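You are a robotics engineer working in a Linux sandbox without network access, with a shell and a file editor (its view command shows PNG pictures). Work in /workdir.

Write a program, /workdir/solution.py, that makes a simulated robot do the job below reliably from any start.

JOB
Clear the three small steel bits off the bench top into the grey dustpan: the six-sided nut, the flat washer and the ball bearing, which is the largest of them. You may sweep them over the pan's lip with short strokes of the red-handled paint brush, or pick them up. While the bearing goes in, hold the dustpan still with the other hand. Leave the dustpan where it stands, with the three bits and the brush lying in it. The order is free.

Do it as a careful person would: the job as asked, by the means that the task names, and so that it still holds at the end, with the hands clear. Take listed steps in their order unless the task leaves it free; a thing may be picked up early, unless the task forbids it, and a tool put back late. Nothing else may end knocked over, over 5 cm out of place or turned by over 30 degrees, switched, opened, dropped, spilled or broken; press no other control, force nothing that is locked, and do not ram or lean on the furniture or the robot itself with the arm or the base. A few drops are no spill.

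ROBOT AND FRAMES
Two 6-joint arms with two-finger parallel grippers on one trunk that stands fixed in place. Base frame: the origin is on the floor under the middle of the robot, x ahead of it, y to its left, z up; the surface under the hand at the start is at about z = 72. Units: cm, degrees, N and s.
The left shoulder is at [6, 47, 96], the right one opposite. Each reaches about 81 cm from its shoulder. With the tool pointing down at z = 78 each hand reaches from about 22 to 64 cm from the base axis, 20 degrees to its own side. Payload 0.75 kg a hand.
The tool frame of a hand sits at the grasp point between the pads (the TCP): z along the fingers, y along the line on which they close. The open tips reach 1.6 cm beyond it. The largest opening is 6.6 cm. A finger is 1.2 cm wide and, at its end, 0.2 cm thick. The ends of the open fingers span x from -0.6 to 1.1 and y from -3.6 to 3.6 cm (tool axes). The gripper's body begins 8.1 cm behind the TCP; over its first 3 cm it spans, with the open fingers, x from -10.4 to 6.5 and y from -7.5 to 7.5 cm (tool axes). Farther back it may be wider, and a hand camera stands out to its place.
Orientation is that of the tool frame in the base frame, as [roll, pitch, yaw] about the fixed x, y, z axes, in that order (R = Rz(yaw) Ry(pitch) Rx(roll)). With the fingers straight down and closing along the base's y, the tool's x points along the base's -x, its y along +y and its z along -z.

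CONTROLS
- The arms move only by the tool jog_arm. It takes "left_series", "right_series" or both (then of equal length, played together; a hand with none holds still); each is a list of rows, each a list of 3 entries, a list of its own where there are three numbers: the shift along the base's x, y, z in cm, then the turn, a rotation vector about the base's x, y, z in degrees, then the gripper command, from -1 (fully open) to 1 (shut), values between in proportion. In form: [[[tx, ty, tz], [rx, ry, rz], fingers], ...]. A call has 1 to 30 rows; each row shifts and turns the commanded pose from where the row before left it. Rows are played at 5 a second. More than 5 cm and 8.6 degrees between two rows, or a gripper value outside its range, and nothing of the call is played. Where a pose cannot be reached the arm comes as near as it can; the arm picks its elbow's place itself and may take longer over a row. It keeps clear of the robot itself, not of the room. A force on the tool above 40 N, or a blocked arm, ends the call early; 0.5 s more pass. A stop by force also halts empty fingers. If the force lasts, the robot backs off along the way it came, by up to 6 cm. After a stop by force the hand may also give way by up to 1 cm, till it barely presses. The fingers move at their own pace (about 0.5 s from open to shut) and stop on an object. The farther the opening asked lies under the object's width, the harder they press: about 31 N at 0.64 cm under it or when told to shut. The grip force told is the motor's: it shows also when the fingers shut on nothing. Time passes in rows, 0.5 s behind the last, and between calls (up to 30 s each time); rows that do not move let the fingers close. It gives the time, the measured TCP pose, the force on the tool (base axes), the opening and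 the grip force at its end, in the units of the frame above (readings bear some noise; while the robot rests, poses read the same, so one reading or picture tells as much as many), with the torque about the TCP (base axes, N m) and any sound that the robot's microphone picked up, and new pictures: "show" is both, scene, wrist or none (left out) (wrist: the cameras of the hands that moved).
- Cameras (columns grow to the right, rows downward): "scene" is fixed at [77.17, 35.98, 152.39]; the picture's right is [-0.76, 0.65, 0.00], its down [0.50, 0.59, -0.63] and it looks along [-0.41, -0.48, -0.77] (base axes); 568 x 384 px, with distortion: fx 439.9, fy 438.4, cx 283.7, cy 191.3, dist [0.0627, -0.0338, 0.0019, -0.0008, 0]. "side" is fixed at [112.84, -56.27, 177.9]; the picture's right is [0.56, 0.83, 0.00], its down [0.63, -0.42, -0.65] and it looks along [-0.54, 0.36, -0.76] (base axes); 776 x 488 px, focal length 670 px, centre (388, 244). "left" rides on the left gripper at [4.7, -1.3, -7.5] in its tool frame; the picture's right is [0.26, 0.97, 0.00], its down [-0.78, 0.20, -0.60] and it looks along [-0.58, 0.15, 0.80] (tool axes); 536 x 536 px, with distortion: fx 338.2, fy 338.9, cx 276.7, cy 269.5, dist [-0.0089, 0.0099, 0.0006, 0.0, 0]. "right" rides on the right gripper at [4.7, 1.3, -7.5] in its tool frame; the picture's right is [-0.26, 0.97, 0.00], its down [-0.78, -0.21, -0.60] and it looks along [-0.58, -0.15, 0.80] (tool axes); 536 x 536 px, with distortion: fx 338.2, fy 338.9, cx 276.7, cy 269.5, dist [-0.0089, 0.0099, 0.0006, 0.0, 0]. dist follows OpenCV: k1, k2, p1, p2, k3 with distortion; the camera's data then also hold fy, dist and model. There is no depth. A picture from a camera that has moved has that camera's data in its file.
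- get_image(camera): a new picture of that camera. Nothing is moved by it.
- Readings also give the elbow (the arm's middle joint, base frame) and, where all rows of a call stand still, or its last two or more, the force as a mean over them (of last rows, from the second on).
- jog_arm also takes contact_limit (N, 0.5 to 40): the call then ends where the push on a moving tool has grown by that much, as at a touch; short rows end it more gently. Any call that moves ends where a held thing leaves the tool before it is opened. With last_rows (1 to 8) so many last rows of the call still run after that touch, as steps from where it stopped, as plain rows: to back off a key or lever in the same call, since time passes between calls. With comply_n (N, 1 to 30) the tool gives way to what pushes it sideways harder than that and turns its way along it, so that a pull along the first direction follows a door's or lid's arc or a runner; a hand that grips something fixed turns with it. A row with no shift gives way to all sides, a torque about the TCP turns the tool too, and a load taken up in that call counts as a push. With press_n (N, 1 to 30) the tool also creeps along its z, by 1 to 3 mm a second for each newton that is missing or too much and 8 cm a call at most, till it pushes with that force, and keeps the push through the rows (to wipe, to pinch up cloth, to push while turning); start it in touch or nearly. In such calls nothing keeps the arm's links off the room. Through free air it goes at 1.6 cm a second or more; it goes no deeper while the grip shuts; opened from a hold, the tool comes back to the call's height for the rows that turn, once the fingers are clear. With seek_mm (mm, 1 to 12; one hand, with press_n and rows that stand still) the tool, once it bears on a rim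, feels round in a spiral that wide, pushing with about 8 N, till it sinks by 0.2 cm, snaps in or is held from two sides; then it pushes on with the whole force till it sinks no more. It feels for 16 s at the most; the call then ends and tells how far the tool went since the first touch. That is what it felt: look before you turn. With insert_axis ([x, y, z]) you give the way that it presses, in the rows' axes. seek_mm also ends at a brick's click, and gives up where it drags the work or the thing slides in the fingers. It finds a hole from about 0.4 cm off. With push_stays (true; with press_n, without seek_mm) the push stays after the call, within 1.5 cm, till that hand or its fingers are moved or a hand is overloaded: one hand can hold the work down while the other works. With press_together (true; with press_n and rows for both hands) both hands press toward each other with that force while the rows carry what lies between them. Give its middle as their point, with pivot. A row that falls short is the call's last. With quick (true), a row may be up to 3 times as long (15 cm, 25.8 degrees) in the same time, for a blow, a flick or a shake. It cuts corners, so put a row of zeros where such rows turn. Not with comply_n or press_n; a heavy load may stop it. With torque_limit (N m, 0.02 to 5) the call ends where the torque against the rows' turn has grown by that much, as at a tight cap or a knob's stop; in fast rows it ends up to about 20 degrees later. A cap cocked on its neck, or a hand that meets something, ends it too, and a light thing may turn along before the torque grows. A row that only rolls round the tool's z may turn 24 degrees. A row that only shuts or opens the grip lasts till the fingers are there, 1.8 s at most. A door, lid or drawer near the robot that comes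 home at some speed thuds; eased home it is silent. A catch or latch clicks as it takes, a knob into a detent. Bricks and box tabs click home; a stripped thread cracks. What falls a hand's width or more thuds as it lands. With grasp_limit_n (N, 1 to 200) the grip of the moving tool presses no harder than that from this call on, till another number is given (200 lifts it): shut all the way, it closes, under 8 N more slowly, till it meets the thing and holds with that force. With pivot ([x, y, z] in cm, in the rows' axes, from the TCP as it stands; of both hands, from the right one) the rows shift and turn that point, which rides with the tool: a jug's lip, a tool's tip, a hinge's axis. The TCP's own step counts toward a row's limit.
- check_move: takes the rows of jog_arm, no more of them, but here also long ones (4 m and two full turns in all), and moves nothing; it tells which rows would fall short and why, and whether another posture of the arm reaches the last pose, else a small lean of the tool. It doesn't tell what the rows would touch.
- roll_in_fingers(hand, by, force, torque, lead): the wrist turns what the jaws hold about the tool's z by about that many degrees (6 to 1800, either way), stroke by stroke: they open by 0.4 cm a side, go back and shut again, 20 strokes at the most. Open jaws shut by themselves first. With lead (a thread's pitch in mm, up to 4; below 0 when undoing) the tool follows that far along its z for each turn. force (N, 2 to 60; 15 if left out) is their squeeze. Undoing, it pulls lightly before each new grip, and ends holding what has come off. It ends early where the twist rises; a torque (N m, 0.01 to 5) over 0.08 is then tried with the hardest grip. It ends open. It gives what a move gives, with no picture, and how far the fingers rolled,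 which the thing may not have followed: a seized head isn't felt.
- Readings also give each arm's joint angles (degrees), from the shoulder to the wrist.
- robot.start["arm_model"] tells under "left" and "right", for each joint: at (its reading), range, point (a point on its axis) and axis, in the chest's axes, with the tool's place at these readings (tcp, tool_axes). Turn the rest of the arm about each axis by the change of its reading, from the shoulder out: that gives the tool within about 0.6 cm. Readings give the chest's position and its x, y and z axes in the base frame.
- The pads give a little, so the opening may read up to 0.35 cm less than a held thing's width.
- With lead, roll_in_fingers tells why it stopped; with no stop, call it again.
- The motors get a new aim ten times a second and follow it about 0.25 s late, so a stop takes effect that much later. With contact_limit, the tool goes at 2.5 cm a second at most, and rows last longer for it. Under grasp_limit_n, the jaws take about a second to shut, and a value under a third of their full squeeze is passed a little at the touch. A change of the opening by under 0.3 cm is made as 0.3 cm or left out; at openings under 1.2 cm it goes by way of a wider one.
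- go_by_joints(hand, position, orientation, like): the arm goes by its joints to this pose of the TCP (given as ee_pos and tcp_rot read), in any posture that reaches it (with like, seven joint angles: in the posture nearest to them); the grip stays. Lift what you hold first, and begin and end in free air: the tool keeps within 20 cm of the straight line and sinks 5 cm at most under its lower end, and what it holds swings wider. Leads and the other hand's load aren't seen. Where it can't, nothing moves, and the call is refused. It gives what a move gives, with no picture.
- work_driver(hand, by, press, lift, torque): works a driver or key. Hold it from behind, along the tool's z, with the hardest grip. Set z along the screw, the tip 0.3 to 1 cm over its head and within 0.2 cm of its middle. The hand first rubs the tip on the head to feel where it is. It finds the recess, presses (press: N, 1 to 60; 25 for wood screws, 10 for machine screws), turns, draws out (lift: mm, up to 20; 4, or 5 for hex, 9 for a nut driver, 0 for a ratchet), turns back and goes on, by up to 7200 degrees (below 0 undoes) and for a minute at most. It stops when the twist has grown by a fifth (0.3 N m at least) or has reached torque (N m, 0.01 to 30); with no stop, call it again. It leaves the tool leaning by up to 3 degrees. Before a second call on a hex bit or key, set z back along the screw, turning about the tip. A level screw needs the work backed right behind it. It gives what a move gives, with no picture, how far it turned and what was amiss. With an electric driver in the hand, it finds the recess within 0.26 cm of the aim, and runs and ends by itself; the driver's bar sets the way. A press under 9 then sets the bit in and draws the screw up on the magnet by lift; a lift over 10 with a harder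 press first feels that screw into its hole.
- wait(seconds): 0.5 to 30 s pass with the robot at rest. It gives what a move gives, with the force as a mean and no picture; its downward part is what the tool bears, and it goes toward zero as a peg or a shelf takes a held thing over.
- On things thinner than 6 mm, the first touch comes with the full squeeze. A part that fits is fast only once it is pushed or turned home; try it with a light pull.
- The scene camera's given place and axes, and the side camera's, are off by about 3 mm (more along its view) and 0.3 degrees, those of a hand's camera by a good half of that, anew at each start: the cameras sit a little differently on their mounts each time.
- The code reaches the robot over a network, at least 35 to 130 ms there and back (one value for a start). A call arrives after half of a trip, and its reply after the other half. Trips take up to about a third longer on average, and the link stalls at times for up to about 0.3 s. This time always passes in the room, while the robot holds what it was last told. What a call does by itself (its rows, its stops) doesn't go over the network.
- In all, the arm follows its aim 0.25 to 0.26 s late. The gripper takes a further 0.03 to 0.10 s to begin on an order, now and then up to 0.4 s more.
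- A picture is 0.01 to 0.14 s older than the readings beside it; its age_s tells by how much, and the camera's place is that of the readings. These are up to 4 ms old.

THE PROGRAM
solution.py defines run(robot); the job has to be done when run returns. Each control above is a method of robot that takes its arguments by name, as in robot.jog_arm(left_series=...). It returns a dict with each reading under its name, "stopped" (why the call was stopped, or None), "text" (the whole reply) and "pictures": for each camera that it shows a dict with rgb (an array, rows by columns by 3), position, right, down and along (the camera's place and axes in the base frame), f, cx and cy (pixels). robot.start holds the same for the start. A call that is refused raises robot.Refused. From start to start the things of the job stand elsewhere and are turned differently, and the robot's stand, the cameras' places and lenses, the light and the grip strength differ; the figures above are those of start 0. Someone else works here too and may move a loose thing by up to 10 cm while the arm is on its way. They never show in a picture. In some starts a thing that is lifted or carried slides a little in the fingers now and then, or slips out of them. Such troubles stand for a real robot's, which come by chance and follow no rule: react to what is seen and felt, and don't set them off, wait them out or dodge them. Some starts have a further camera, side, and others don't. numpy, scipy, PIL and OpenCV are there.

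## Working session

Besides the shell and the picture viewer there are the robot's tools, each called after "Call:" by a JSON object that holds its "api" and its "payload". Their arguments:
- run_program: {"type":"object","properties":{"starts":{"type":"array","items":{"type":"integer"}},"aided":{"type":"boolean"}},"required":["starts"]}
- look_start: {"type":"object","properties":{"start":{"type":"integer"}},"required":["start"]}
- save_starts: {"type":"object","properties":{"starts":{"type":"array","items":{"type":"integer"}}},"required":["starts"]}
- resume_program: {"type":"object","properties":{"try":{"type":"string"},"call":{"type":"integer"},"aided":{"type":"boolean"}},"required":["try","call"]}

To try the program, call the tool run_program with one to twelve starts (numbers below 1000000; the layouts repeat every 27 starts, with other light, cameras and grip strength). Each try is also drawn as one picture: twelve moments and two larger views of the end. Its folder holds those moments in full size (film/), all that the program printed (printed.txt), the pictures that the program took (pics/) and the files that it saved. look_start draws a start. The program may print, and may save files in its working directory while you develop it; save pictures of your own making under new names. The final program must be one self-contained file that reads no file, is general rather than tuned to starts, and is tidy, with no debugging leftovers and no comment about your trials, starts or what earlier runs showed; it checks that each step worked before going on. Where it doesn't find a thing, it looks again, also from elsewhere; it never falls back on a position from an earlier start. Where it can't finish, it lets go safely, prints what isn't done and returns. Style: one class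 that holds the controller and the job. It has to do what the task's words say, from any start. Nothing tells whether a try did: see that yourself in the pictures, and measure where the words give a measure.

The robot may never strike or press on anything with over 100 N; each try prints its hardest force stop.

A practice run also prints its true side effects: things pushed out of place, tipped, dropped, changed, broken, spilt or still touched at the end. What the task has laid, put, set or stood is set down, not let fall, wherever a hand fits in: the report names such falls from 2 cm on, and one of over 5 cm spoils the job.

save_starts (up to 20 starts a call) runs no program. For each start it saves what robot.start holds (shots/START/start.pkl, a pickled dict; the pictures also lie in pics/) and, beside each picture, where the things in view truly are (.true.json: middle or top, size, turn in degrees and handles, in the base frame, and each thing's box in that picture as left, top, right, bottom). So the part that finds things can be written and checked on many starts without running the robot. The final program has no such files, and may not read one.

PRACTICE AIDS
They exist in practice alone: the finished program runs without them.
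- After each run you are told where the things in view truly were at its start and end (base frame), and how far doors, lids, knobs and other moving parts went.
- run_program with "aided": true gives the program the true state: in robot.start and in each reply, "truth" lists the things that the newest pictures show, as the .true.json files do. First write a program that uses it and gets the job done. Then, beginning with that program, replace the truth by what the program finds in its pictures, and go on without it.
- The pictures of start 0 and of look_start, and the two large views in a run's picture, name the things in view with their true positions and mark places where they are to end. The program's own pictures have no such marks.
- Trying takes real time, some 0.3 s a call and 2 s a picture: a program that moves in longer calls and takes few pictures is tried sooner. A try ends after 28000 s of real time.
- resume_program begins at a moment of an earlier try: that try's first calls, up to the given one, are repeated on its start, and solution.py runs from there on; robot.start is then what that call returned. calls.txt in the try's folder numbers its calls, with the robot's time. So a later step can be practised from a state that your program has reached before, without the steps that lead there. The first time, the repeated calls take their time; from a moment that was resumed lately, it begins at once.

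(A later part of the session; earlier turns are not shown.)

```bash
cd /workdir && cat src/b_vision.py
```

```text
# ---------------------------------------------------------------- pictures

def blur(image, sigma):
    return cv2.GaussianBlur(image, (0, 0), sigma)


def make_view(picture):
    """A picture with its camera; 'seen' marks the pixels that show the room and not the fingers."""
    rgb = np.asarray(picture["rgb"], np.float32)
    return SimpleNamespace(
        rgb=rgb, seen=np.ones(rgb.shape[:2], np.float32), fields={},
        pos=np.array(picture["position"], float),
        axes=matrix(rotvec([picture["right"], picture["down"], picture["along"]])),
        focal=np.array([picture["f"], picture.get("fy", picture["f"])]),
        centre=np.array([picture["cx"], picture["cy"]]), dist=picture.get("dist", np.zeros(5)))


def shifted(view, about, error):
    """The view with its camera shifted by error[:3] and turned by error[3:] about a point."""
    rot = matrix(error[3:])
    moved = dict(pos=about + error[:3] + rot @ (view.pos - about), axes=view.axes @ rot.T)
    return SimpleNamespace(**{**vars(view), **moved})


def project(view, points):
    local = (points - view.pos) @ view.axes.T
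    depth = np.maximum(local[..., 2], 0.01)
    x, y = local[..., 0] / depth, local[..., 1] / depth
    k1, k2, p1, p2 = view.dist[:4]
    r2 = np.minimum(x * x + y * y, 1.6)
    gain = 1 + k1 * r2 + k2 * r2 * r2
    u = x * gain + 2 * p1 * x * y + p2 * (r2 + 2 * x * x)
    v = y * gain + p1 * (r2 + 2 * y * y) + 2 * p2 * x * y
    return np.clip(np.stack([u, v], -1) * view.focal + view.centre, -9000, 9000).astype(np.float32)


def sample(image, pixels):
    """The image's values at pixels (k, n, 2); zero outside the picture."""
    return cv2.remap(image, pixels, None, cv2.INTER_LINEAR)


def pixels_for(view, place, size):
    """How many pixels a size measures at a place on the bench."""
    return size * view.focal[0] / length(view.pos - [place[0], place[1], BENCH])


def top_view(view, places):
    """The picture redrawn on a square-celled grid of places, and which of them it shows."""
    pixels = project(view, places)
    seen = sample(view.seen, pixels)
    middle = np.median(places[seen > 0.5], 0) if seen.max() > 0.5 else view.pos
    fine = pixels_for(view, middle, length(places[1, 0] - places[0, 0]))
    smooth = blur(view.rgb, np.clip(0.45 * fine, 0.3, 6))
    top = cv2.remap(smooth, pixels, None, cv2.INTER_CUBIC, borderMode=cv2.BORDER_REPLICATE)
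    return np.maximum(top, 0), (seen > 0.99).astype(np.float32)


def edge_tensor(image, sigma, softness):
    """Edges of brightness and of colour: their strength (below 1) along twice their angle, as two channels."""
    smooth = blur(np.log(image + 8), sigma)
    gx, gy = (cv2.Sobel(smooth, -1, i, 1 - i) * sigma / 8 for i in (1, 0))
    gx, gy = (g + 1.5 * (g - g.mean(2, keepdims=True)) for g in (gx, gy))
    tensor = np.stack([(gx * gx - gy * gy).sum(2), (2 * gx * gy).sum(2)], -1)
    size = np.sqrt(length(tensor))[..., None]
    return tensor / ((size + softness) * size + 1e-9)


def field(view, kind, sigma):
    """The picture's edges, or how red it is (-1 to 1), smoothed over about sigma pixels."""
    sigma = float(2 ** (np.round(2 * np.log2(np.clip(sigma, 0.7, 16))) / 2))
    if (kind, sigma) not in view.fields:
        if kind == "red":
            red, green, blue = np.moveaxis(np.log(blur(view.rgb, 0.6) + 8), 2, 0)
            value = blur(np.clip((red - green - np.abs(green - blue) - 0.27) / 0.13, -1, 1), sigma)
        elif sigma > 2:
            value = blur(field(view, kind, 2), np.sqrt(sigma ** 2 - 4)) * np.sqrt(sigma / 2)
        else:
            value = edge_tensor(view.rgb, sigma, 0.08)
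        view.fields[kind, sigma] = value.astype(np.float32)
    return view.fields[kind, sigma]


def edge_match(view, points, ways, sigma):
    """How well an edge runs along its way at each point (k, n, 3), and whether the point is seen."""
    pixels = project(view, points)
    dx, dy = np.moveaxis(project(view, points + 0.05 * ways) - pixels, -1, 0)
    found = sample(field(view, "edge", sigma), pixels)
    match = (found[..., 0] * (dy * dy - dx * dx) - found[..., 1] * 2 * dx * dy) / (dx * dx + dy * dy + 1e-9)
    return match, sample(view.seen, pixels)


def seen_mean(parts, least):
    """The mean of (values, seen) pairs over their seen points, of which a share of 'least' is expected."""
    total = sum((values * seen).sum(-1) for values, seen in parts)
    count = sum(seen.sum(-1) for _, seen in parts)
    return total / np.maximum(count, least * parts[0][1].shape[-1])


def edge_score(views, shape, poses, tolerance, least):
    """How well the outline of a thing at each of the poses lies on edges of the views."""
    points, ways = to_base(poses, shape[0]), shape[1] @ inverse(turn(2, poses[:, 2]))
    place = poses.mean(0)
    return seen_mean([edge_match(v, points, ways, pixels_for(v, place, tolerance)) for v in views], least)


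def peaks(poses, values, count, apart):
    """The best poses that differ from each other in place or in turn, with their values."""
    values, found = values.copy(), []
    while len(found) < count and values.max(initial=0) > 0:
        best = poses[values.argmax()]
        found.append((best, values.max()))
        values[(length(poses[:, :2] - best[:2]) < apart) & (np.abs(wrap(poses[:, 2] - best[2])) < 0.7)] = 0
    return found


# ---------------------------------------------------------------- where a hand and its camera truly are

FINGER_EDGES = outline(mirrored([
    [(0.84, OPEN / 2 + 0.14, 1.59), (1.37, OPEN / 2 + 1.23, -0.91)],
    [(0.84, OPEN / 2, 1.59), (-0.11, OPEN / 2, 1.59)],
    [(-0.11, OPEN / 2, 1.59), (-0.67, OPEN / 2, -1.41)]]), 0.08)


def mount_offset(view, pos, rot):
    """How far the camera sits from its given place, in tool axes, by the outline of the open fingers."""
    points, ways = FINGER_EDGES

    def score(offsets, step):
        shown = pos + (points - offsets[:, None]) @ rot.T
        return edge_match(view, shown, ways @ rot.T, 2.8 if step > 0.1 else 1)[0].mean(1)

    return climb(score, np.zeros(3), [((0.12,) * 3, 7), ((0.05,) * 3, 3), ((0.02,) * 3, 2)])


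def hide_fingers(view, pos, rot, width):
    for side in (-1, 1):
        corners = [(0.36 + x * (0.55 + 0.22 * back), side * (width / 2 + y), 1.68 - back)
                   for back in (0, 7) for x in (-1, 1) for y in (-0.07, 0.25 + 0.48 * back)]
        corners += [(x, side * (width / 2 + y), -6.6) for x in (-3.2, 2.0) for y in (-0.2, 3.5)]
        pixels = project(view, pos + np.array(corners) @ rot.T)
        cv2.fillConvexPoly(view.seen, cv2.convexHull(pixels.astype(np.int32)), 0)


def hide_balls(view, balls):
    for ball in balls:
        depth = (ball[:3] - view.pos) @ view.axes[2]
        if depth > 2 * ball[3]:
            column, row = project(view, ball[:3])
            cv2.circle(view.seen, (int(column), int(row)), int(ball[3] * view.focal[0] / depth) + 2, 0, -1)


def without_teeth(view, pan):
    """The view without the comb teeth on the dustpan's back wall, whose gaps look like holes."""
    teeth = to_base(pan, grid([(PAN_BACK + PAN_TEETH) / 2], np.arange(-PAN_SIDE, PAN_SIDE, 0.5), [WALL_TOP[0] - 0.2]))
    view = SimpleNamespace(**{**vars(view), "seen": view.seen.copy()})
    hide_balls(view, np.c_[teeth, np.full(len(teeth), 0.8)])
    return view


def bench_texture(view):
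    """The blotches of the bench top on the map, and the cells where the view shows them well."""
    top, seen = top_view(view, MAP)
    grey = np.log(top.mean(2) + 6)
    bold = (np.abs(blur(grey, 1) - blur(grey, 4)) > 0.17) | (top.min(2) > 245) | (seen == 0)
    good = cv2.erode((~bold).astype(np.float32), np.ones((7, 7)))
    good *= length(MAP - view.pos) < 2.6 * (view.pos[2] - BENCH)

    def mean(image, sigma):
        return blur(image * good, sigma) / (blur(good, sigma) + 1e-3)

    texture = (mean(grey, 1) - mean(grey, 6)) * good
    return np.clip(texture / (np.sqrt(mean(texture ** 2, 12)) + 0.012), -2.5, 2.5), good


def match_patches(own, known, half, search, thin):
    """Patches of one bench texture that show in another: their places in both, and their likeness."""
    (texture, good), (other, other_good) = ([a[::thin, ::thin] for a in pair] for pair in (own, known))
    size, rim = (2 * half + 1,) * 2, half + search
    usable = (cv2.blur(good, size) * cv2.blur(other_good, size) > 0.7)[half:-half, half:-half]
    stride = max(3, int(np.sqrt(usable.sum() / 250)))
    other = np.pad(other, search)
    found = []
    for i, j in np.argwhere(usable[::stride, ::stride]) * stride:
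        window = other[i:i + 2 * rim + 1, j:j + 2 * rim + 1]
        like = cv2.matchTemplate(window, texture[i:i + size[0], j:j + size[0]], cv2.TM_CCORR_NORMED)
        _, best, _, (b, a) = cv2.minMaxLoc(like)
        if best > 0.35 and 0 < min(a, b) and max(a, b) < 2 * search:
            lines = like[a - 1:a + 2, b], like[a, b - 1:b + 2]
            fine = [0.5 * (p - r) / min(p + r - 2 * q, -1e-6) for p, q, r in lines]
            place = MAP[(i + half) * thin, (j + half) * thin, :2]
            found.append([*place, *(place + CELL * thin * (np.add([a, b], fine) - search)), best])
    found = np.reshape(found, (-1, 5))
    return found[:, :2].copy(), found[:, 2:4].copy(), found[:, 4]


def register(view, about, known, error):
    """The error of the view's camera that lays its bench texture on the known one; None if that is unsure."""
    expected = error
    for half, search, thin in ((9, 18, 2), (14, 6, 1), (12, 3, 1)):
        guess = shifted(view, about, error)
        own, there, weight = match_patches(bench_texture(guess), known, half, search, thin)
        if len(own) < 20:
            return None
        rays = (np.c_[own, np.full(len(own), BENCH)] - guess.pos) @ guess.axes.T

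        def misses(x):
            camera = shifted(view, about, x)
            ways = rays @ camera.axes
            return camera.pos[:2] + ways[:, :2] * (BENCH - camera.pos[2]) / ways[:, 2:] - there

        def residuals(x):
            return np.r_[(misses(x) * weight[:, None]).ravel() / 0.08, (x - expected) / np.repeat([0.6, 0.05], 3)]

        if thin > 1:
            agree = cv2.estimateAffine2D(own, there, ransacReprojThreshold=0.7)[1]
            weight = weight * agree.ravel()
            error = least_squares(residuals, error).x
        error = least_squares(residuals, error, loss="cauchy").x
    fits = length(misses(error)) < 0.3
    spread = np.linalg.eigvalsh(np.cov(own[fits].T))[0] ** 0.5 if fits.sum() > 30 else 0
    sure = fits.mean() > 0.45 and spread > 2.0 and length(error[:3]) < 4 and length(error[3:]) < 0.2
    return error if sure else None


# ---------------------------------------------------------------- the dustpan

PAN_EDGES = outline(mirrored([
    [(PAN_FLOOR_END, 0, PAN_FLOOR), (PAN_FLOOR_END, PAN_SIDE, PAN_FLOOR)],
    [(PAN_LIP, 0, 0.05), (PAN_LIP, PAN_SIDE, 0.05)],
    [(PAN_BACK - 0.1, 1.5, WALL_TOP[0]), (PAN_BACK - 0.1, PAN_SIDE, WALL_TOP[0])],
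    [(PAN_BACK, PAN_SIDE + 0.1, WALL_TOP[0]), (WALL_X[1], PAN_SIDE + 0.1, WALL_TOP[1])],
    [(WALL_X[1], PAN_SIDE + 0.1, WALL_TOP[1]), (PAN_LIP, PAN_SIDE + 0.1, WALL_TOP[2])],
    [(-15.5, HANDLE_HALF, 5.5), (-5.5, HANDLE_HALF, 4.5)]]), 0.7)


def fit_pan(views, pose):
    """The dustpan's pose next to a rough one, and how well its edges match (0 to 1)."""
    def score(poses, step):
        return edge_score(views, PAN_EDGES, poses, 0.7 * step, 0.35)

    return climb(score, pose, [((0.5, 0.5, 0.035), 3), ((0.2, 0.2, 0.014), 2), ((0.08, 0.08, 0.005), 3)])


def find_pan(views):
    """The dustpan's pose anywhere on the bench, and how well its edges match (0 to 1)."""
    levels, thin, half = np.array([0.3, 2.0, 3.6, 5.1]), 3, 37
    maps = []
    for level in levels:
        tops = [top_view(view, MAP + level * UP) for view in views]
        edges = sum(edge_tensor(top, 1, 0.08) * seen[..., None] for top, seen in tops)
        edges /= np.maximum(sum(seen for _, seen in tops), 1)[..., None]
        maps.append(np.pad(blur(edges, 2.5)[::thin, ::thin], ((half, half), (half, half), (0, 0))))
    places = MAP[::thin, ::thin]
    rows, columns = places.shape[:2]
    poses, values = [], []
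    for yaw in np.radians(np.arange(-180, 180, 5)):
        total = np.zeros((rows, columns), np.float32)
        for point, way in zip(*(part[::2] @ turn(2, yaw).T for part in PAN_EDGES)):
            i, j = np.round(point[:2] / (CELL * thin)).astype(int) + half
            edges = maps[np.abs(levels - point[2]).argmin()][i:i + rows, j:j + columns]
            total += edges[..., 0] * (way[0] ** 2 - way[1] ** 2) - edges[..., 1] * 2 * way[0] * way[1]
        poses.append([*places.reshape(-1, 3)[total.argmax(), :2], yaw])
        values.append(total.max())
    fits = [fit_pan(views, pose) for pose, _ in peaks(np.array(poses), np.array(values), 4, 4)]
    return max(fits, key=lambda fit: fit[1], default=(None, 0))


# ---------------------------------------------------------------- the brush

def brush_band(inset):
    """Points round the brush's red handle, at half its height, moved in by the inset."""
    x = np.linspace(-10.3, BRUSH_RED_END - 0.6, 14)
    y = np.interp(x, BRUSH_X, BRUSH_HALF) - inset
    ends = [(BRUSH_X[0] + inset, 0)] * 2 + [(BRUSH_RED_END - 1.5 * inset, y) for y in (-1.4, -0.5, 0.5, 1.4)]
    flat = np.vstack([np.c_[x, y], np.c_[x, -y], ends])
    return np.c_[flat, np.full(len(flat), BRUSH_THICK / 2)]


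def brush_score(views, poses, level, tolerance):
    """How well the views show red just inside the handle's outline and none outside it, for each pose."""
    inside, parts = to_base(poses, brush_band(1.5 * tolerance) + level * UP), []
    for view in views:
        pixel = length(inside.mean((0, 1)) - view.pos) / view.focal[0]
        outside = to_base(poses, brush_band(-2.2 * tolerance - 2.5 * pixel) + level * UP)
        pixels = project(view, np.concatenate([inside, outside], 1))
        red = sample(field(view, "red", tolerance / pixel), pixels)
        parts.append((red * np.repeat([1, -1], inside.shape[1]), sample(view.seen, pixels)))
    return seen_mean(parts, 0.45)


def fit_brush(views, pose, level):
    """The pose of the brush next to a rough one, at a level above the bench, and its match (0 to 1)."""
    def score(poses, step):
        return brush_score(views, poses, level, max(step, 0.18))

    return climb(score, pose, [((0.4, 0.4, 0.06), 4), ((0.15, 0.15, 0.025), 3), ((0.05, 0.05, 0.008), 3)])


def find_brush(views):
    """The likeliest poses of the brush with their matches, the best first."""
    places = MAP[::4, ::4] + BRUSH_THICK / 2 * UP
    red = np.max([sample(field(v, "red", 1) * v.seen, project(v, places)) for v in views], 0) > 0.3
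    if not red.any():
        return []
    poses = np.array([(x + reach * np.cos(yaw), y + reach * np.sin(yaw), yaw) for x, y, _ in places[red]
                      for yaw in np.radians(np.arange(-180, 180, 10)) for reach in (0, 8)])
    values = np.concatenate([brush_score(views, part, 0, 0.4) for part in np.array_split(poses, len(poses) // 4000 + 1)])
    return sorted((fit_brush(views, pose, 0) for pose, _ in peaks(poses, values, 4, 4)), key=lambda fit: -fit[1])


# ---------------------------------------------------------------- the bits

def ring_scores(view, name, places):
    """How much each of a grid of places looks like the middle of the bit's underside, and where that shows."""
    outer, hole, height = BITS[name]
    cell = length(places[1, 0] - places[0, 0])
    top, seen = top_view(view, places + height * UP)
    tensor = edge_tensor(top, 0.9, 0.04) * seen[..., None]
    half = int((outer + 1) / cell)
    row, column = np.mgrid[-half:half + 1, -half:half + 1] * cell
    radius, angle = np.hypot(row, column), 2 * np.arctan2(row, column)

    def ring(size):
        weight = np.exp(-0.5 * ((radius - size) / max(0.6 * cell, 0.04)) ** 2)
        weight /= weight.sum()
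        parts = [cv2.filter2D(tensor[..., i], -1, weight * wave(angle)) for i, wave in enumerate((np.cos, np.sin))]
        return np.maximum(sum(parts), 0) / np.maximum(cv2.filter2D(seen, -1, weight), 0.7)

    beyond = np.maximum(ring(outer + 0.5), ring(outer + 0.8))
    return (ring(outer) ** 2 * ring(hole)) ** (1 / 3) - np.maximum(beyond - 0.15, 0), seen


def find_bits(views, places):
    """For each bit, its likeliest poses on a grid of places with their matches, the best first."""
    middle = places.mean((0, 1))
    weights = np.array([pixels_for(view, middle, 1) for view in views]) ** 0.5
    scores = {}
    for name in BITS:
        parts = [ring_scores(view, name, places) for view in views]
        total = sum(weight * score * seen for weight, (score, seen) in zip(weights, parts))
        count = sum(weight * seen for weight, (_, seen) in zip(weights, parts))
        scores[name] = total / np.maximum(count, min(weights.sum(), 1.5 * weights.mean()))
    reach = np.ones((2 * int(0.7 / length(places[1, 0] - places[0, 0])) + 1,) * 2)
    best = cv2.dilate(np.max(list(scores.values()), 0), reach)
    found = {}
    for name, score in scores.items():
        tops = (score >= best) & (score > 0.25)
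        found[name] = peaks(places[tops] * [1, 1, 0], score[tops], 4, 2)
    return found
```

```bash
cd /workdir && sed -n 1,330p src/d_job.py
```

```text
# ---------------------------------------------------------------- the job

HOVER = 11.5
PICK_SPARE, PUT_SPARE, HOLD_SPARE = 2.2, 1.2, 3.8

# The match that a thing needs where it is expected, and the match that it needs anywhere else.
LIKELY = {"pan": 0.3, "brush": 0.6, **dict.fromkeys(BITS, 0.45)}
CLEAR = {"pan": 0.38, "brush": 0.8, **dict.fromkeys(BITS, 0.53)}


class Job:
    """Picks the things up one by one and sets them down in the dustpan.

    Everything is measured in the frame of the scene camera. A hand's camera finds its own place in
    that frame from the blotches of the bench top, which tells how far the arm's readings are off.
    A step that doesn't work raises RuntimeError; the hands then let go, and the thing is tried anew.
    """

    def __init__(self, robot):
        self.robot = robot
        self.hands = [self.make_hand(name) for name in ("left", "right")]
        self.hands[0].other, self.hands[1].other = self.hands[::-1]
        self.fixed = {name: np.zeros(6) for name in robot.start["pictures"] if name not in ("left", "right")}
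        self.textures = []
        self.flat = np.zeros(MAP.shape[:2], bool)
        self.pan = self.brush_goal = None
        self.places = dict.fromkeys(THINGS)
        self.misses = {name: [] for name in THINGS}
        self.failed = []

    def make_hand(self, name):
        start = self.robot.start
        hand = SimpleNamespace(
            name=name, shoulder=np.add(start["chest position"], start["arm_model"][name]["point"][1]),
            shift=np.zeros(3), twist=np.zeros(3), sag=np.zeros(6), opening=OPEN, holds=None,
            parked=False, target=None, grasp=None, source=None)
        self.read(hand, start)
        hand.aim = hand.joints
        hand.mount = mount_offset(make_view(start["pictures"][name]), hand.pos, hand.rot)[0]
        return hand

    # ------------------------------------------------------------ moving

    def read(self, hand, reply):
        hand.pos = np.array(reply[hand.name + "_ee_pos"], float)
        hand.rot = Rotation.from_euler("xyz", reply[hand.name + "_tcp_rot"], degrees=True).as_matrix()
        hand.joints = joints_for(hand.shoulder, hand.pos, hand.rot)
        hand.width, hand.push = reply[hand.name + "_width"], reply[hand.name + "_wrist_force"][2]

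    def waist(self, hand, pos):
        way = pos - hand.shoulder
        return turn(2, np.arctan2(way[..., 1], way[..., 0]))

    def skew(self, hand, pos):
        """The turn from the tool as it is read to the true one; it goes round with the waist."""
        return self.waist(hand, pos) @ matrix(hand.twist) @ inverse(self.waist(hand, pos))

    def pose_at(self, hand, joints):
        """The true pose of the tool at the joint angles."""
        pos, rot = chain(hand.shoulder, joints)[2:]
        return pos + hand.shift, self.skew(hand, pos) @ rot

    def pose(self, hand):
        return self.pose_at(hand, hand.joints)

    def joints_to(self, hand, pos, rot):
        """The joint angles that are read when the tool is truly at the pose."""
        return joints_for(hand.shoulder, pos - hand.shift, inverse(self.skew(hand, pos - hand.shift)) @ rot)

    def jog(self, hand, aims):
        """Plays the aims, given as joint angles, and checks that the arm got through with what it holds."""
        pos, rot = chain(hand.shoulder, np.array([hand.aim, *aims]))[2:]
        rows = []
        for shift, spin in zip(np.diff(pos, axis=0), np.degrees(rotvec(rot[1:] @ inverse(rot[:-1])))):
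            count = int(max(length(shift) / 4.9, length(spin) / 8.4)) + 1
            rows += [[list(shift / count), list(spin / count), 1 - 2 * hand.opening / OPEN]] * count
        for first in range(0, len(rows), 30):
            reply = self.robot.jog_arm(**{hand.name + "_series": rows[first:first + 30]})
            for each in self.hands:
                self.read(each, reply)
            hand.aim = aims[-1]
            if reply["stopped"] or "out of reach" in reply["text"]:
                hand.aim = hand.joints
                raise RuntimeError(f"the {hand.name} hand's move ended early ({reply['stopped'] or 'out of reach'})")
        if hand.holds in THINGS and not self.feels(hand):
            raise RuntimeError(f"the {hand.holds} slipped out of the fingers")

    def feels(self, hand):
        """Whether the fingers stand as far apart as they should on what they hold."""
        least = 0.1 if hand.holds == "pan" else hand.grasp.width - 0.75
        return least < hand.width < hand.grasp.width + 0.45

    def follow(self, hand, path):
        """Moves along joint angles. Each joint is aimed beyond its goal by what it sags and sticks."""
        start, at, lag = hand.joints, hand.joints, hand.joints - hand.aim
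        way, aims = np.zeros(6), []
        for joints in path:
            moves = np.abs(joints - at) > np.where(way, 0, JOINT_FINE)
            way = np.where(moves, np.sign(joints - at), way)
            at = np.where(moves, joints, at)
            aims.append(np.clip(at - np.where(way, hand.sag - way * JOINT_PLAY, lag), JOINT_LOW, JOINT_HIGH))
        hand.parked = False
        self.jog(hand, aims + aims[-1:])
        lag = hand.joints - hand.aim
        moved = (np.abs(hand.joints - start) > np.radians(0.05)) & (way != 0)
        hand.sag = np.where(moved, lag + way * JOINT_PLAY, np.clip(hand.sag, lag - JOINT_PLAY, lag + JOINT_PLAY))

    def line(self, hand, start, end, step):
        """Joint angles along the straight way between two poses."""
        spin = rotvec(end[1] @ start[1].T)
        count = int(max(length(end[0] - start[0]) / step, length(spin) / 0.1)) + 1
        shares = np.arange(1, count + 1)[:, None] / count
        return self.joints_to(hand, start[0] + shares * (end[0] - start[0]), matrix(shares * spin) @ start[1])

    def arc(self, hand, start, end, step):
        """Joint angles that change evenly between two postures."""
        pos, rot = chain(hand.shoulder, np.linspace(start, end, 9))[2:]
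        way, spin = length(np.diff(pos, axis=0)).max(), length(rotvec(rot[1:] @ inverse(rot[:-1]))).max()
        return np.linspace(start, end, int(8 * max(way / step, spin / 0.035 / step)) + 2)[1:]

    def glide(self, hand, pos, rot, within=0.2):
        """Goes straight to a pose and corrects till it is there."""
        for _ in range(4):
            self.follow(hand, self.line(hand, self.pose(hand), (pos, rot), 1.6))
            now = self.pose(hand)
            miss = max(length(now[0] - pos), 8 * length(rotvec(now[1] @ rot.T)))
            if miss < within:
                break
        if miss > within + 1:
            raise RuntimeError(f"the {hand.name} hand doesn't get to its place")

    def travel(self, hand, pos, rot, heights=(HOVER,), load=np.zeros((0, 3))):
        """Goes over a pose, at the lowest of the heights at which the hand and its load pass everything."""
        now, obstacles = self.pose(hand), self.obstacles(hand, hand.holds)
        balls = np.vstack([gripper_balls(max(hand.width, hand.opening)), np.c_[load, np.zeros(len(load))]])
        clear = (now[0] + now[1] @ TIP)[2] - BENCH
        for height in heights:
            lift = max(min(height, HOVER) - clear, 0)
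            top = raised(*now, lift), now[1]
            way = self.arc(hand, self.joints_to(hand, *top), self.joints_to(hand, raised(pos, rot, height), rot),
                           2.2 if hand.holds else 3.6)
            between = np.linspace(way[0], way[-1], 40)
            if gaps(*self.pose_at(hand, between), balls, obstacles).min() > 1.4:
                break
        if lift > 0.7:
            self.glide(hand, *top, within=0.6)
        self.follow(hand, way)
        return height

    def touch(self, hand, pos, rot, ease=0.3):
        """Steps down to a pose till the hand rests on something, and eases off. Gives its height above the pose."""
        self.glide(hand, pos + 1.6 * UP, rot)
        self.follow(hand, self.line(hand, self.pose(hand), (pos + 0.9 * UP, rot), 0.4))
        down = self.joints_to(hand, pos - 0.5 * UP, rot) - self.joints_to(hand, pos + 0.5 * UP, rot)
        heights, pushes = [], []
        for _ in range(18):
            heights.append(self.pose(hand)[0][2] - pos[2])
            pushes.append(hand.push)
            if len(heights) > 2 and heights[-3] - heights[-1] < 0.16 and pushes[-1] > max(pushes[-3], 2) + 2.5:
                self.jog(hand, [hand.aim - ease * down])
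                return heights[-1]
            self.jog(hand, [hand.aim + 0.2 * down])
        raise RuntimeError(f"the {hand.name} hand feels nothing under it")

    def fingers(self, hand, opening):
        hand.opening = min(opening, OPEN)
        self.jog(hand, [hand.aim])

    def rise(self, hand, height=HOVER):
        pos, rot = self.pose(hand)
        missing = BENCH + height - (pos + rot @ TIP)[2]
        if missing > 0.5:
            self.glide(hand, raised(pos, rot, missing), rot, within=1.0)

    def park(self, hand):
        if not hand.parked:
            self.travel(hand, np.array([33, 0.8 * hand.shoulder[1], BENCH]), DOWN, (25,))
            hand.parked = True

    # ------------------------------------------------------------ seeing

    def arm_balls(self, hand):
        (pos, rot), balls = self.pose(hand), gripper_balls(hand.width)
        elbow, wrist = chain(hand.shoulder, hand.joints)[:2]
        links = np.vstack([np.linspace(hand.shoulder, elbow, 8), np.linspace(elbow, wrist, 8)])
        return np.vstack([np.c_[pos + balls[:, :3] @ rot.T, balls[:, 3]], np.c_[links, np.full(len(links), 4.0)]])

    def known(self):
        """The bench's texture as the mean of all views so far, and the cells where it is known."""
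        texture, good = (sum(entry[i] for entry in self.textures) for i in (0, 1))
        return texture / np.maximum(good, 1), np.minimum(good, 1)

    def learn_bench(self, view):
        """Adds a view to the bench's texture. Where views from two places agree, the top is bare and flat."""
        texture, good = bench_texture(view)
        for other, other_good, place in self.textures:
            if length(place - view.pos) > 20:
                self.flat |= (blur(texture * other, 6) > 0.25) & (good * other_good > 0)
        self.textures.append((texture, good, view.pos))

    def picture(self, camera):
        return self.robot.get_image(camera=camera)["pictures"][camera]

    def look_fixed(self, camera, picture=None):
        view = make_view(picture or self.picture(camera))
        for hand in self.hands:
            hide_balls(view, self.arm_balls(hand))
        about = MAP.mean((0, 1))
        if camera != "scene" and not self.fixed[camera].any():
            error = register(view, about, self.known(), self.fixed[camera])
            self.fixed[camera] = self.fixed[camera] if error is None else error
        return shifted(view, about, self.fixed[camera])

    def look(self, hand, picture=None):
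        """A view of the hand's camera. From high enough it also tells how far the hand's readings are off."""
        view = make_view(picture or self.picture(hand.name))
        view.pos += hand.rot @ hand.mount
        hide_fingers(view, hand.pos, hand.rot, hand.width)
        hide_balls(view, self.arm_balls(hand.other))
        error = np.r_[hand.shift, self.waist(hand, hand.pos) @ hand.twist]
        found = register(view, hand.pos, self.known(), error) if hand.pos[2] > BENCH + 9 else None
        if found is not None:
            error = found
            hand.shift, hand.twist = error[:3].copy(), error[3:] @ self.waist(hand, hand.pos)
        return shifted(view, hand.pos, error)

    def survey(self, pictures=None):
        """Views of all cameras, the scene camera's first."""
        views = []
        for camera in sorted(self.fixed):
            views.append(self.look_fixed(camera, pictures and pictures[camera]))
            self.learn_bench(views[-1])
        for hand in self.hands:
            views.append(self.look(hand, pictures and pictures[hand.name]))
            self.learn_bench(views[-1])
        return views

    def tour(self):
        """Views of the bench from close by, each hand over its own half."""
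        views = []
        for hand in self.hands:
            for x, y, yaw in ((36, 36, 40), (44, 30, 0), (42, 14, -10), (34, 10, -60), (36, 14, -130), (36, 34, -150)):
                side = np.sign(hand.shoulder[1])
                self.travel(hand, np.array([x, side * y, BENCH]), turn(2, side * np.radians(yaw)) @ DOWN, (22,))
                views.append(self.look(hand))
                self.learn_bench(views[-1])
            self.park(hand)
        return views

    def look_round(self, views=()):
        """Takes the hands out of the way and looks for everything, from close by too if something is missing."""
        for hand in self.hands:
            self.park(hand)
        views = [*views, *self.survey()]
        if not self.search(views, guess=False):
            self.search(views + self.tour(), guess=True)

    def search(self, views, guess):
        """Takes the places at which things show clearly, or guesses the unknown ones. Tells if all are known."""
        self.follow_pan(views)
        if self.pan is None:
            return False
        places = self.ground(np.arange(16, 78, 0.1), np.arange(-50, 62, 0.1))
        found = {**find_bits([without_teeth(view, self.pan) for view in views], places), "brush": find_brush(views)}
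        for name, fits in found.items():
            for pose, match in fits:
                reached = min(length(pose[:2] - hand.shoulder[:2]) for hand in self.hands) < 76
                fresh = all(length(pose[:2] - miss[:2]) > 1.5 for miss in self.misses[name][-3:])
                if reached and (match > CLEAR[name] or guess and fresh and self.places[name] is None):
                    self.places[name] = pose
                    break
        return all(place is not None for place in self.places.values())

    def locate_pan(self, views):
        fit = (None, 0) if self.pan is None else fit_pan(views, self.pan)
        return fit if fit[1] > CLEAR["pan"] else max(fit, find_pan(views), key=lambda fit: fit[1])

    def follow_pan(self, views):
        """Finds where the dustpan stands now. What lies in it has gone along."""
        pose, match = self.locate_pan(views)
        if match > LIKELY["pan"]:
            for name in filter(self.lies_in_pan, THINGS):
                place = self.places[name]
                self.places[name] = np.r_[to_base(pose, self.in_pan_axes(place))[0, :2], place[2] + pose[2] - self.pan[2]]
            self.pan = pose

    def check_pan(self, view):
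        """Makes sure, with a hand's view and the fixed cameras, that the dustpan doesn't stand somewhere else now."""
        views = [view, *map(self.look_fixed, self.fixed)]
        pose, match = self.locate_pan(views)
        if match > CLEAR["pan"] and length(to_base(pose, PAN_EDGES[0]) - to_base(self.pan, PAN_EDGES[0])).max() > 2:
            self.follow_pan(views)
            raise RuntimeError("the dustpan has been moved")

    def spot(self, name, view, near, radius):
        """The thing's pose in a close view, within a radius of where it should be; None if it isn't there."""
        if name == "brush":
            starts = [near] + [pose for pose, _ in (find_brush([view]) if radius > 5 else [])]
            fits = sorted((fit_brush([view], pose, self.level(pose)) for pose in starts), key=lambda fit: -fit[1])
        else:
            steps = np.arange(-radius - 3, radius + 3, 0.06)
            fits = find_bits([without_teeth(view, self.pan)], self.ground(near[0] + steps, near[1] + steps))[name]
        for pose, match in fits:
            off = length(pose[:2] - near[:2])
            # Steel stands out less against the dustpan's grey floor than against the bench.
            if off < radius and match > (LIKELY if off < 2 else CLEAR)[name] - 0.17 * (self.level(pose) > 0):
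                return pose
        return None

    # ------------------------------------------------------------ planning

    def in_pan_axes(self, poses, points=((0, 0, 0),)):
        return to_thing(self.pan, to_base(poses, points))

    def level(self, places):
        """The height above the bench of what things at the places lie on."""
        x, y, _ = np.moveaxis(to_thing(self.pan, places), -1, 0)
        return np.interp(x, (PAN_FLOOR_END, PAN_LIP), (PAN_FLOOR, 0)) * (x > PAN_BACK) * (np.abs(y) < PAN_SIDE)

    def ground(self, xs, ys):
        """A grid of places on the bench or on the dustpan's floor."""
        places = grid(xs, ys, [BENCH]).reshape(len(xs), len(ys), 3)
        return places + self.level(places)[..., None] * UP

    def lies_in_pan(self, name):
        front = PAN_LIP - 1 if name == "brush" else PAN_FLOOR_END
        return self.places[name] is not None and pan_margin(self.in_pan_axes(self.places[name], hull(name)), front) > -0.6
```

```bash
cd /workdir && sed -n 330,642p src/d_job.py
```

```text
    def obstacles(self, hand, but):
        """All that a hand has to keep clear of, but for the thing that it is after."""
        points = [ROBOT_FRONT] if self.pan is None else [ROBOT_FRONT, to_base(self.pan, hull("pan"))]
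        points += [to_base(pose, hull(name)) for name, pose in self.places.items() if name != but and pose is not None]
        if hand.other.holds:
            ways = np.delete(grid(*[(-1, 0, 1)] * 3), 13, 0)
            points += [ball[:3] + (ball[3] + 2) * ways / length(ways)[:, None] for ball in self.arm_balls(hand.other)]
        return cKDTree(np.vstack(points))

    def tool_poses(self, name, poses, grasps):
        """The tool's poses in the base frame for a thing at poses (n, 3) and grasps (g): (n, g) of them."""
        level = np.zeros(len(poses)) if name == "pan" else self.level(poses)
        pos = to_base(poses, grasps.pos.reshape(-1, 3)) + np.outer(level, UP)[:, None]
        return pos, turn(2, poses[:, 2:]) @ grasps.rot

    def tool_pose(self, name, pose, grasp):
        return tuple(part[0, 0] for part in self.tool_poses(name, pose[None], grasp))

    def rate(self, hand, name, poses, grasps, spare):
        """What it costs to have a thing at each of the poses in each of the grasps, opened by spare."""
        pos, rot = self.tool_poses(name, poses, grasps)
        cost = posture_cost(self.joints_to(hand, pos, rot))
        for owner, (tried_pos, tried_rot) in self.failed:
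            if owner is hand:
                cost += 5 * np.exp(-(length(pos - tried_pos) / 4) ** 2 - ((rot - tried_rot) ** 2).sum((-1, -2)) / 0.4)
        fits = cost < 30
        openings = np.broadcast_to(np.minimum(grasps.width + spare, OPEN), cost.shape)[fits]
        cost[fits] += crowding(gaps(pos[fits], rot[fits], gripper_balls(openings), self.obstacles(hand, name)))
        return np.where(fits, cost, np.inf)

    def pick_poses(self, name):
        """The poses in which a thing can be taken where it lies: a bit from any side."""
        pose = self.places[name]
        return pose[None] if name == "brush" else grid(pose[:1], pose[1:2], np.radians(np.arange(0, 360, 10)))

    def pan_poses(self, hand, name):
        """Poses for a thing on the dustpan's floor, and their costs."""
        if name == "brush":
            local = grid(np.arange(-1, 8.5), np.arange(-3, 3.5), np.radians(np.arange(0, 360, 7.5)))
        else:
            local = grid(np.arange(-1.5, 11, 1.2), np.arange(-9.6, 10, 1.2), np.radians(np.arange(0, 360, 20)))
        poses = to_base(self.pan, local * [1, 1, 0]) * [1, 1, 0] + np.outer(local[:, 2] + self.pan[2], UP)
        points = self.in_pan_axes(poses, hull(name))
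        over = points[..., 0].max(1) - (PAN_FLOOR_END + 0.5 if name == "brush" else PAN_FLOOR_END - 2)
        cost = np.where((pan_margin(points, PAN_LIP - 2) > 0.7) & (over < 1.6), 2 * np.maximum(over, 0) ** 2, np.inf)
        bits = [self.places[bit][:2] for bit in BITS if self.places[bit] is not None]
        if name == "brush" and bits:
            # The brush leaves free the corner that is nearest for the hand beside the bits.
            shoulder = min((each.shoulder[:2] for each in self.hands), key=lambda at: length(at - np.mean(bits, 0)))
            corners = grid((PAN_BACK, PAN_FLOOR_END), (-PAN_SIDE, PAN_SIDE), (0,))
            corner = corners[length(to_base(self.pan, corners)[:, :2] - shoulder).argmin()]
            cost += np.maximum(13 - length(points - corner).min(1), 0) ** 2 / 2
        if name != "brush" and self.brush_goal is not None and not self.lies_in_pan("brush"):
            gap = cKDTree(to_base(self.brush_goal, hull("brush"))[:, :2]).query(poses[:, :2])[0] - BITS[name][0]
            cost += np.clip(2.5 - gap, 0, 2) ** 2 * 4
        return self.uncrowded(hand, name, poses, cost)

    def bench_poses(self, hand, name):
        """Poses on the bare bench between the hands, where one hand can leave a thing for the other."""
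        poses = grid(np.arange(26, 56, 2), np.arange(-20, 21, 2), np.radians(np.arange(0, 360, 20)))
        points = to_base(poses, hull(name))
        cells = np.round((points[..., :2] - MAP[0, 0, :2]) / CELL).astype(int)
        flat = cv2.morphologyEx(self.flat.astype(np.uint8), cv2.MORPH_CLOSE, np.ones((41, 41)))
        bare = cv2.erode(flat, np.ones((25, 25)))[cells[..., 0], cells[..., 1]].all(1)
        x, y, _ = np.moveaxis(to_thing(self.pan, points), -1, 0)
        on_pan = ((x > HANDLE_X[0] - 3) & (np.abs(y) < 5) | (x > PAN_BACK) & (np.abs(y) < PAN_SIDE)) & (x < PAN_LIP + 2)
        return self.uncrowded(hand, name, poses, np.where(bare & ~on_pan.any(1), 0, np.inf))

    def uncrowded(self, hand, name, poses, cost):
        poses, cost = poses[cost < 25], cost[cost < 25]
        gap = self.obstacles(hand, name).query(to_base(poses, hull(name)), distance_upper_bound=3)[0].min(1)
        cost = cost + np.where(gap > 0.7, crowding(gap + 0.2), np.inf)
        return poses[cost < 25], cost[cost < 25]

    def rate_holds(self, hand, goals):
        """The grasps on the dustpan, and what each costs while the other hand works at each of the goals."""
        grasps = grasps_for("pan")
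        cost = self.rate(hand, "pan", self.pan[None], grasps, HOLD_SPARE) + grasps.cost
        pos, rot = self.tool_poses("pan", self.pan[None], grasps)
        apart = length(goals[:, None, :2] - (pos + rot @ [-2, 0, -10])[..., :2])
        return grasps, cost + (np.maximum(24 - apart, 0) / 2.5) ** 2

    def plan(self, name):
        """The hand and grasp for a thing, and the poses to put it down in: in the pan, or else on the way there."""
        grasps, poses = grasps_for(name), self.pick_poses(name)
        hands = [hand for hand in self.hands if not hand.holds]
        picks = [self.rate(hand, name, poses, grasps, PICK_SPARE) + grasps.cost for hand in hands]
        plans, puts = [], []

        def offer(hand, pick, goals, put, extra):
            total = pick.min(0) + put.min(0, initial=np.inf)
            best = total.argmin()
            if np.isfinite(total[best]):
                plans.append(SimpleNamespace(
                    cost=total[best] + extra, direct=not extra, hand=hand, grasp=one_of(grasps, best),
                    yaw=poses[pick[:, best].argmin(), 2], goals=goals, goal=goals[0][put[:, best].argmin()]))

        for hand, pick in zip(hands, picks):
            goals, cost = self.pan_poses(hand, name)
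            if name == "bearing" and not hand.other.holds:
                cost = cost + self.rate_holds(hand.other, goals)[1].min(1)
            puts.append(self.rate(hand, name, goals, grasps, PUT_SPARE) + cost[:, None])
            offer(hand, pick, (goals, cost), puts[-1], 0)
        if all(plan.cost > 22 for plan in plans):
            goals, cost = self.bench_poses(hands[0], name)
            stops = [self.rate(hand, name, goals, grasps, PICK_SPARE) for hand in hands]
            onward = cost + np.min([(stop + grasps.cost + put.min(0, initial=np.inf)).min(1)
                                    for stop, put in zip(stops, puts)], 0)
            for hand, pick, stop in zip(hands, picks, stops):
                offer(hand, pick, (goals, onward), stop + onward[:, None], 10)
        if not plans:
            raise RuntimeError(f"no hand can take the {name} to the dustpan")
        return min(plans, key=lambda plan: plan.cost)

    def price(self, name):
        try:
            return np.inf if self.places[name] is None else self.plan(name).cost
        except RuntimeError:
            return np.inf

    def order(self):
        """Keeps a place in the pan for the brush. It goes in before the bearing if it's more in the way outside."""
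        lying = self.places["brush"]
        for _ in range(2):
            if not self.lies_in_pan("brush") and np.isfinite(self.price("brush")):
                self.places["brush"] = self.brush_goal = self.plan("brush").goal
        after = self.price("bearing")
        self.places["brush"] = lying
        return THINGS if self.price("bearing") <= after + 3 else (THINGS[1], THINGS[0], *THINGS[2:])

    def pick_place(self, name, plan):
        place = self.places[name]
        return place if name == "brush" else np.r_[place[:2], plan.yaw]

    def pick_pose(self, name, plan):
        return self.tool_pose(name, self.pick_place(name, plan), plan.grasp)

    def choose_goal(self, name, plan):
        """The best of the plan's poses for the thing as it is held, with little turning of the wrist."""
        hand, (poses, cost) = plan.hand, plan.goals
        roll = self.joints_to(hand, *self.tool_poses(name, poses, plan.grasp))[:, 0, 5]
        cost = cost + self.rate(hand, name, poses, plan.grasp, PUT_SPARE)[:, 0] + 0.5 * np.abs(roll - hand.joints[5])
        if not np.isfinite(cost).any():
            raise RuntimeError(f"there is no room to put the {name} down")
        return poses[cost.argmin()]

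    # ------------------------------------------------------------ the steps

    def sight(self, name):
        """Brings a hand over a thing and sees it there. Gives the plan, or None if the thing lies in the pan."""
        for _ in range(4):
            plan = self.plan(name)
            if name == "bearing" and plan.direct and not plan.hand.other.holds:
                self.hold_pan(plan.hand.other, plan.goal)
                plan = self.plan(name)
            hand, before = plan.hand, self.places[name]
            if not hand.other.holds:
                self.park(hand.other)
            hand.target, hand.opening = self.pick_pose(name, plan), min(plan.grasp.width + PICK_SPARE, OPEN)
            self.travel(hand, *hand.target)
            self.places[name] = self.spot(name, self.look(hand), before, 13)
            if self.places[name] is None:
                self.misses[name].append(before)
                raise RuntimeError(f"the {name} isn't where it was seen")
            if self.lies_in_pan(name):
                return None
            pos, rot = self.pick_pose(name, plan)
            near = length(pos - hand.target[0]) < 2.5 and length(rotvec(rot @ hand.target[1].T)) < 0.3
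            if near and np.isfinite(self.rate(hand, name, self.pick_place(name, plan)[None], plan.grasp, PICK_SPARE)):
                return plan
        raise RuntimeError(f"the {name} doesn't stay in its place")

    def aim_at(self, name, plan):
        """Looks at a thing from close by, and gives the grasp's pose where it lies now."""
        pose = self.spot(name, self.look(plan.hand), self.places[name], 2)
        if pose is None:
            raise RuntimeError(f"the {name} isn't under the hand any more")
        self.places[name] = pose
        return self.pick_pose(name, plan)

    def pick(self, name, plan):
        hand = plan.hand
        pos, rot = hand.target = self.pick_pose(name, plan)
        self.glide(hand, raised(pos, rot, 8), rot, within=1.0)
        self.glide(hand, pos + 2.8 * UP, rot, within=0.3)
        pos, rot = self.aim_at(name, plan)
        for _ in range(3):
            hand.shift[2] -= self.touch(hand, pos, rot)
            pos, rot = self.aim_at(name, plan)
            along, across, _ = (pos - self.pose(hand)[0]) @ rot
            if abs(along) < (0.8 if name == "brush" else 0.22) and abs(across) < 0.6:
                break
            self.rise(hand, 1.8)
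        else:
            raise RuntimeError(f"the fingers don't get round the {name}")
        hand.source = self.pick_place(name, plan)
        plan.grasp.pos = np.r_[to_thing(hand.source, self.pose(hand)[0])[0], plan.grasp.pos[1:]]
        self.grip(hand, name, plan.grasp)

    def grip(self, hand, name, grasp):
        self.fingers(hand, 0)
        hand.holds, hand.grasp = name, grasp
        if not self.feels(hand):
            hand.holds = None
            raise RuntimeError(f"the fingers missed the {name}")

    def set_down(self, hand, goal):
        """Carries what the hand holds to a pose, lets go of it at the touch and looks at it.

        The way is as low as it can be with room for the thing to tip in the fingers.
        """
        name, grasp = hand.holds, hand.grasp
        pos, rot = hand.target = self.tool_pose(name, goal, grasp)
        load = ((hull(name) - grasp.pos) @ grasp.rot - TIP) @ turn(1, [-0.5, 0, 0.5]) + TIP
        self.travel(hand, pos, rot, np.arange(3, 17), load.reshape(-1, 3))
        if self.level(goal) > 0:
            self.check_pan(self.look(hand))
        self.glide(hand, pos + 3 * UP, rot, within=0.4)
        self.touch(hand, pos, rot)
        hand.holds, self.places[name] = None, goal
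        self.fingers(hand, grasp.width + PUT_SPARE)
        self.rise(hand)
        view = self.look(hand)
        self.check_pan(view)
        seen = self.spot(name, view, goal, 6)
        if seen is None:
            raise RuntimeError(f"the {name} doesn't show where it was set down")
        self.places[name] = seen

    def hold_pan(self, hand, goal):
        """Grips the dustpan, or presses on its floor, out of the way of the hand that will go to the goal."""
        self.park(hand.other)
        grasps, cost = self.rate_holds(hand, goal[None])
        grasp = one_of(grasps, cost.argmin())
        hand.target, hand.opening = self.tool_pose("pan", self.pan, grasp), grasp.width + HOLD_SPARE
        self.travel(hand, *hand.target)
        view = self.look(hand)
        self.check_pan(view)
        pose, match = fit_pan([view], self.pan)
        pos, rot = self.tool_pose("pan", pose if match > LIKELY["pan"] else self.pan, grasp)
        self.glide(hand, raised(pos, rot, 3.5), rot, within=0.4)
        if grasp.width:
            self.glide(hand, pos, rot)
            self.grip(hand, "pan", grasp)
        else:
            self.touch(hand, pos, rot, ease=0)
            hand.holds = "pan"

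    def let_go(self, hand):
        """Puts back what the hand holds, opens it and lifts it clear. Looks where a thing that slipped has got to."""
        if hand.holds in THINGS and self.feels(hand):
            self.set_down(hand, hand.source)
        name, hand.holds = hand.holds, None
        pos, rot = self.pose(hand)
        if name in THINGS:
            self.places[name] = None
        if hand.opening == 0:
            self.fingers(hand, hand.width + 2.4)
        self.rise(hand)
        if name in THINGS:
            self.places[name] = self.spot(name, self.look(hand), (pos + rot @ TIP) * [1, 1, 0], 13)

    def put_away(self, name):
        if self.places[name] is None:
            self.look_round()
        if self.places[name] is None:
            raise RuntimeError(f"the {name} isn't in sight")
        plan = None if self.lies_in_pan(name) else self.sight(name)
        if plan is not None:
            self.pick(name, plan)
            self.set_down(plan.hand, self.choose_goal(name, plan))

    def attempt(self, step, *arguments):
        """Runs a step and tells whether it worked."""
        try:
            step(*arguments)
        except (RuntimeError, self.robot.Refused) as setback:
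            print(f"Setback: {setback}.")
            return False
        return True

    def clear(self, name):
        """Tries till the thing lies in the dustpan, in another way after each setback."""
        for _ in range(6):
            if self.lies_in_pan(name):
                return
            worked = self.attempt(self.put_away, name)
            if not worked:
                self.failed += [(hand, hand.target) for hand in self.hands if hand.target and not hand.parked]
            for hand in sorted(self.hands, key=lambda hand: hand.holds == "pan"):
                self.attempt(self.let_go, hand)
            if not worked and self.lies_in_pan(name):
                self.attempt(self.look_round)

    def run(self):
        self.attempt(self.look_round, self.survey(self.robot.start["pictures"]))
        if self.pan is None:
            print("Nothing is done: the dustpan isn't in sight.")
            return
        for _ in range(2):
            for name in self.order():
                self.clear(name)
            self.attempt(self.look_round)
            missing = [name for name in THINGS if not self.lies_in_pan(name)]
            if not missing:
                print("The bits and the brush lie in the dustpan.")
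                return
        print("Not in the dustpan: " + ", ".join(missing) + ".")


def run(robot):
    Job(robot).run()
```

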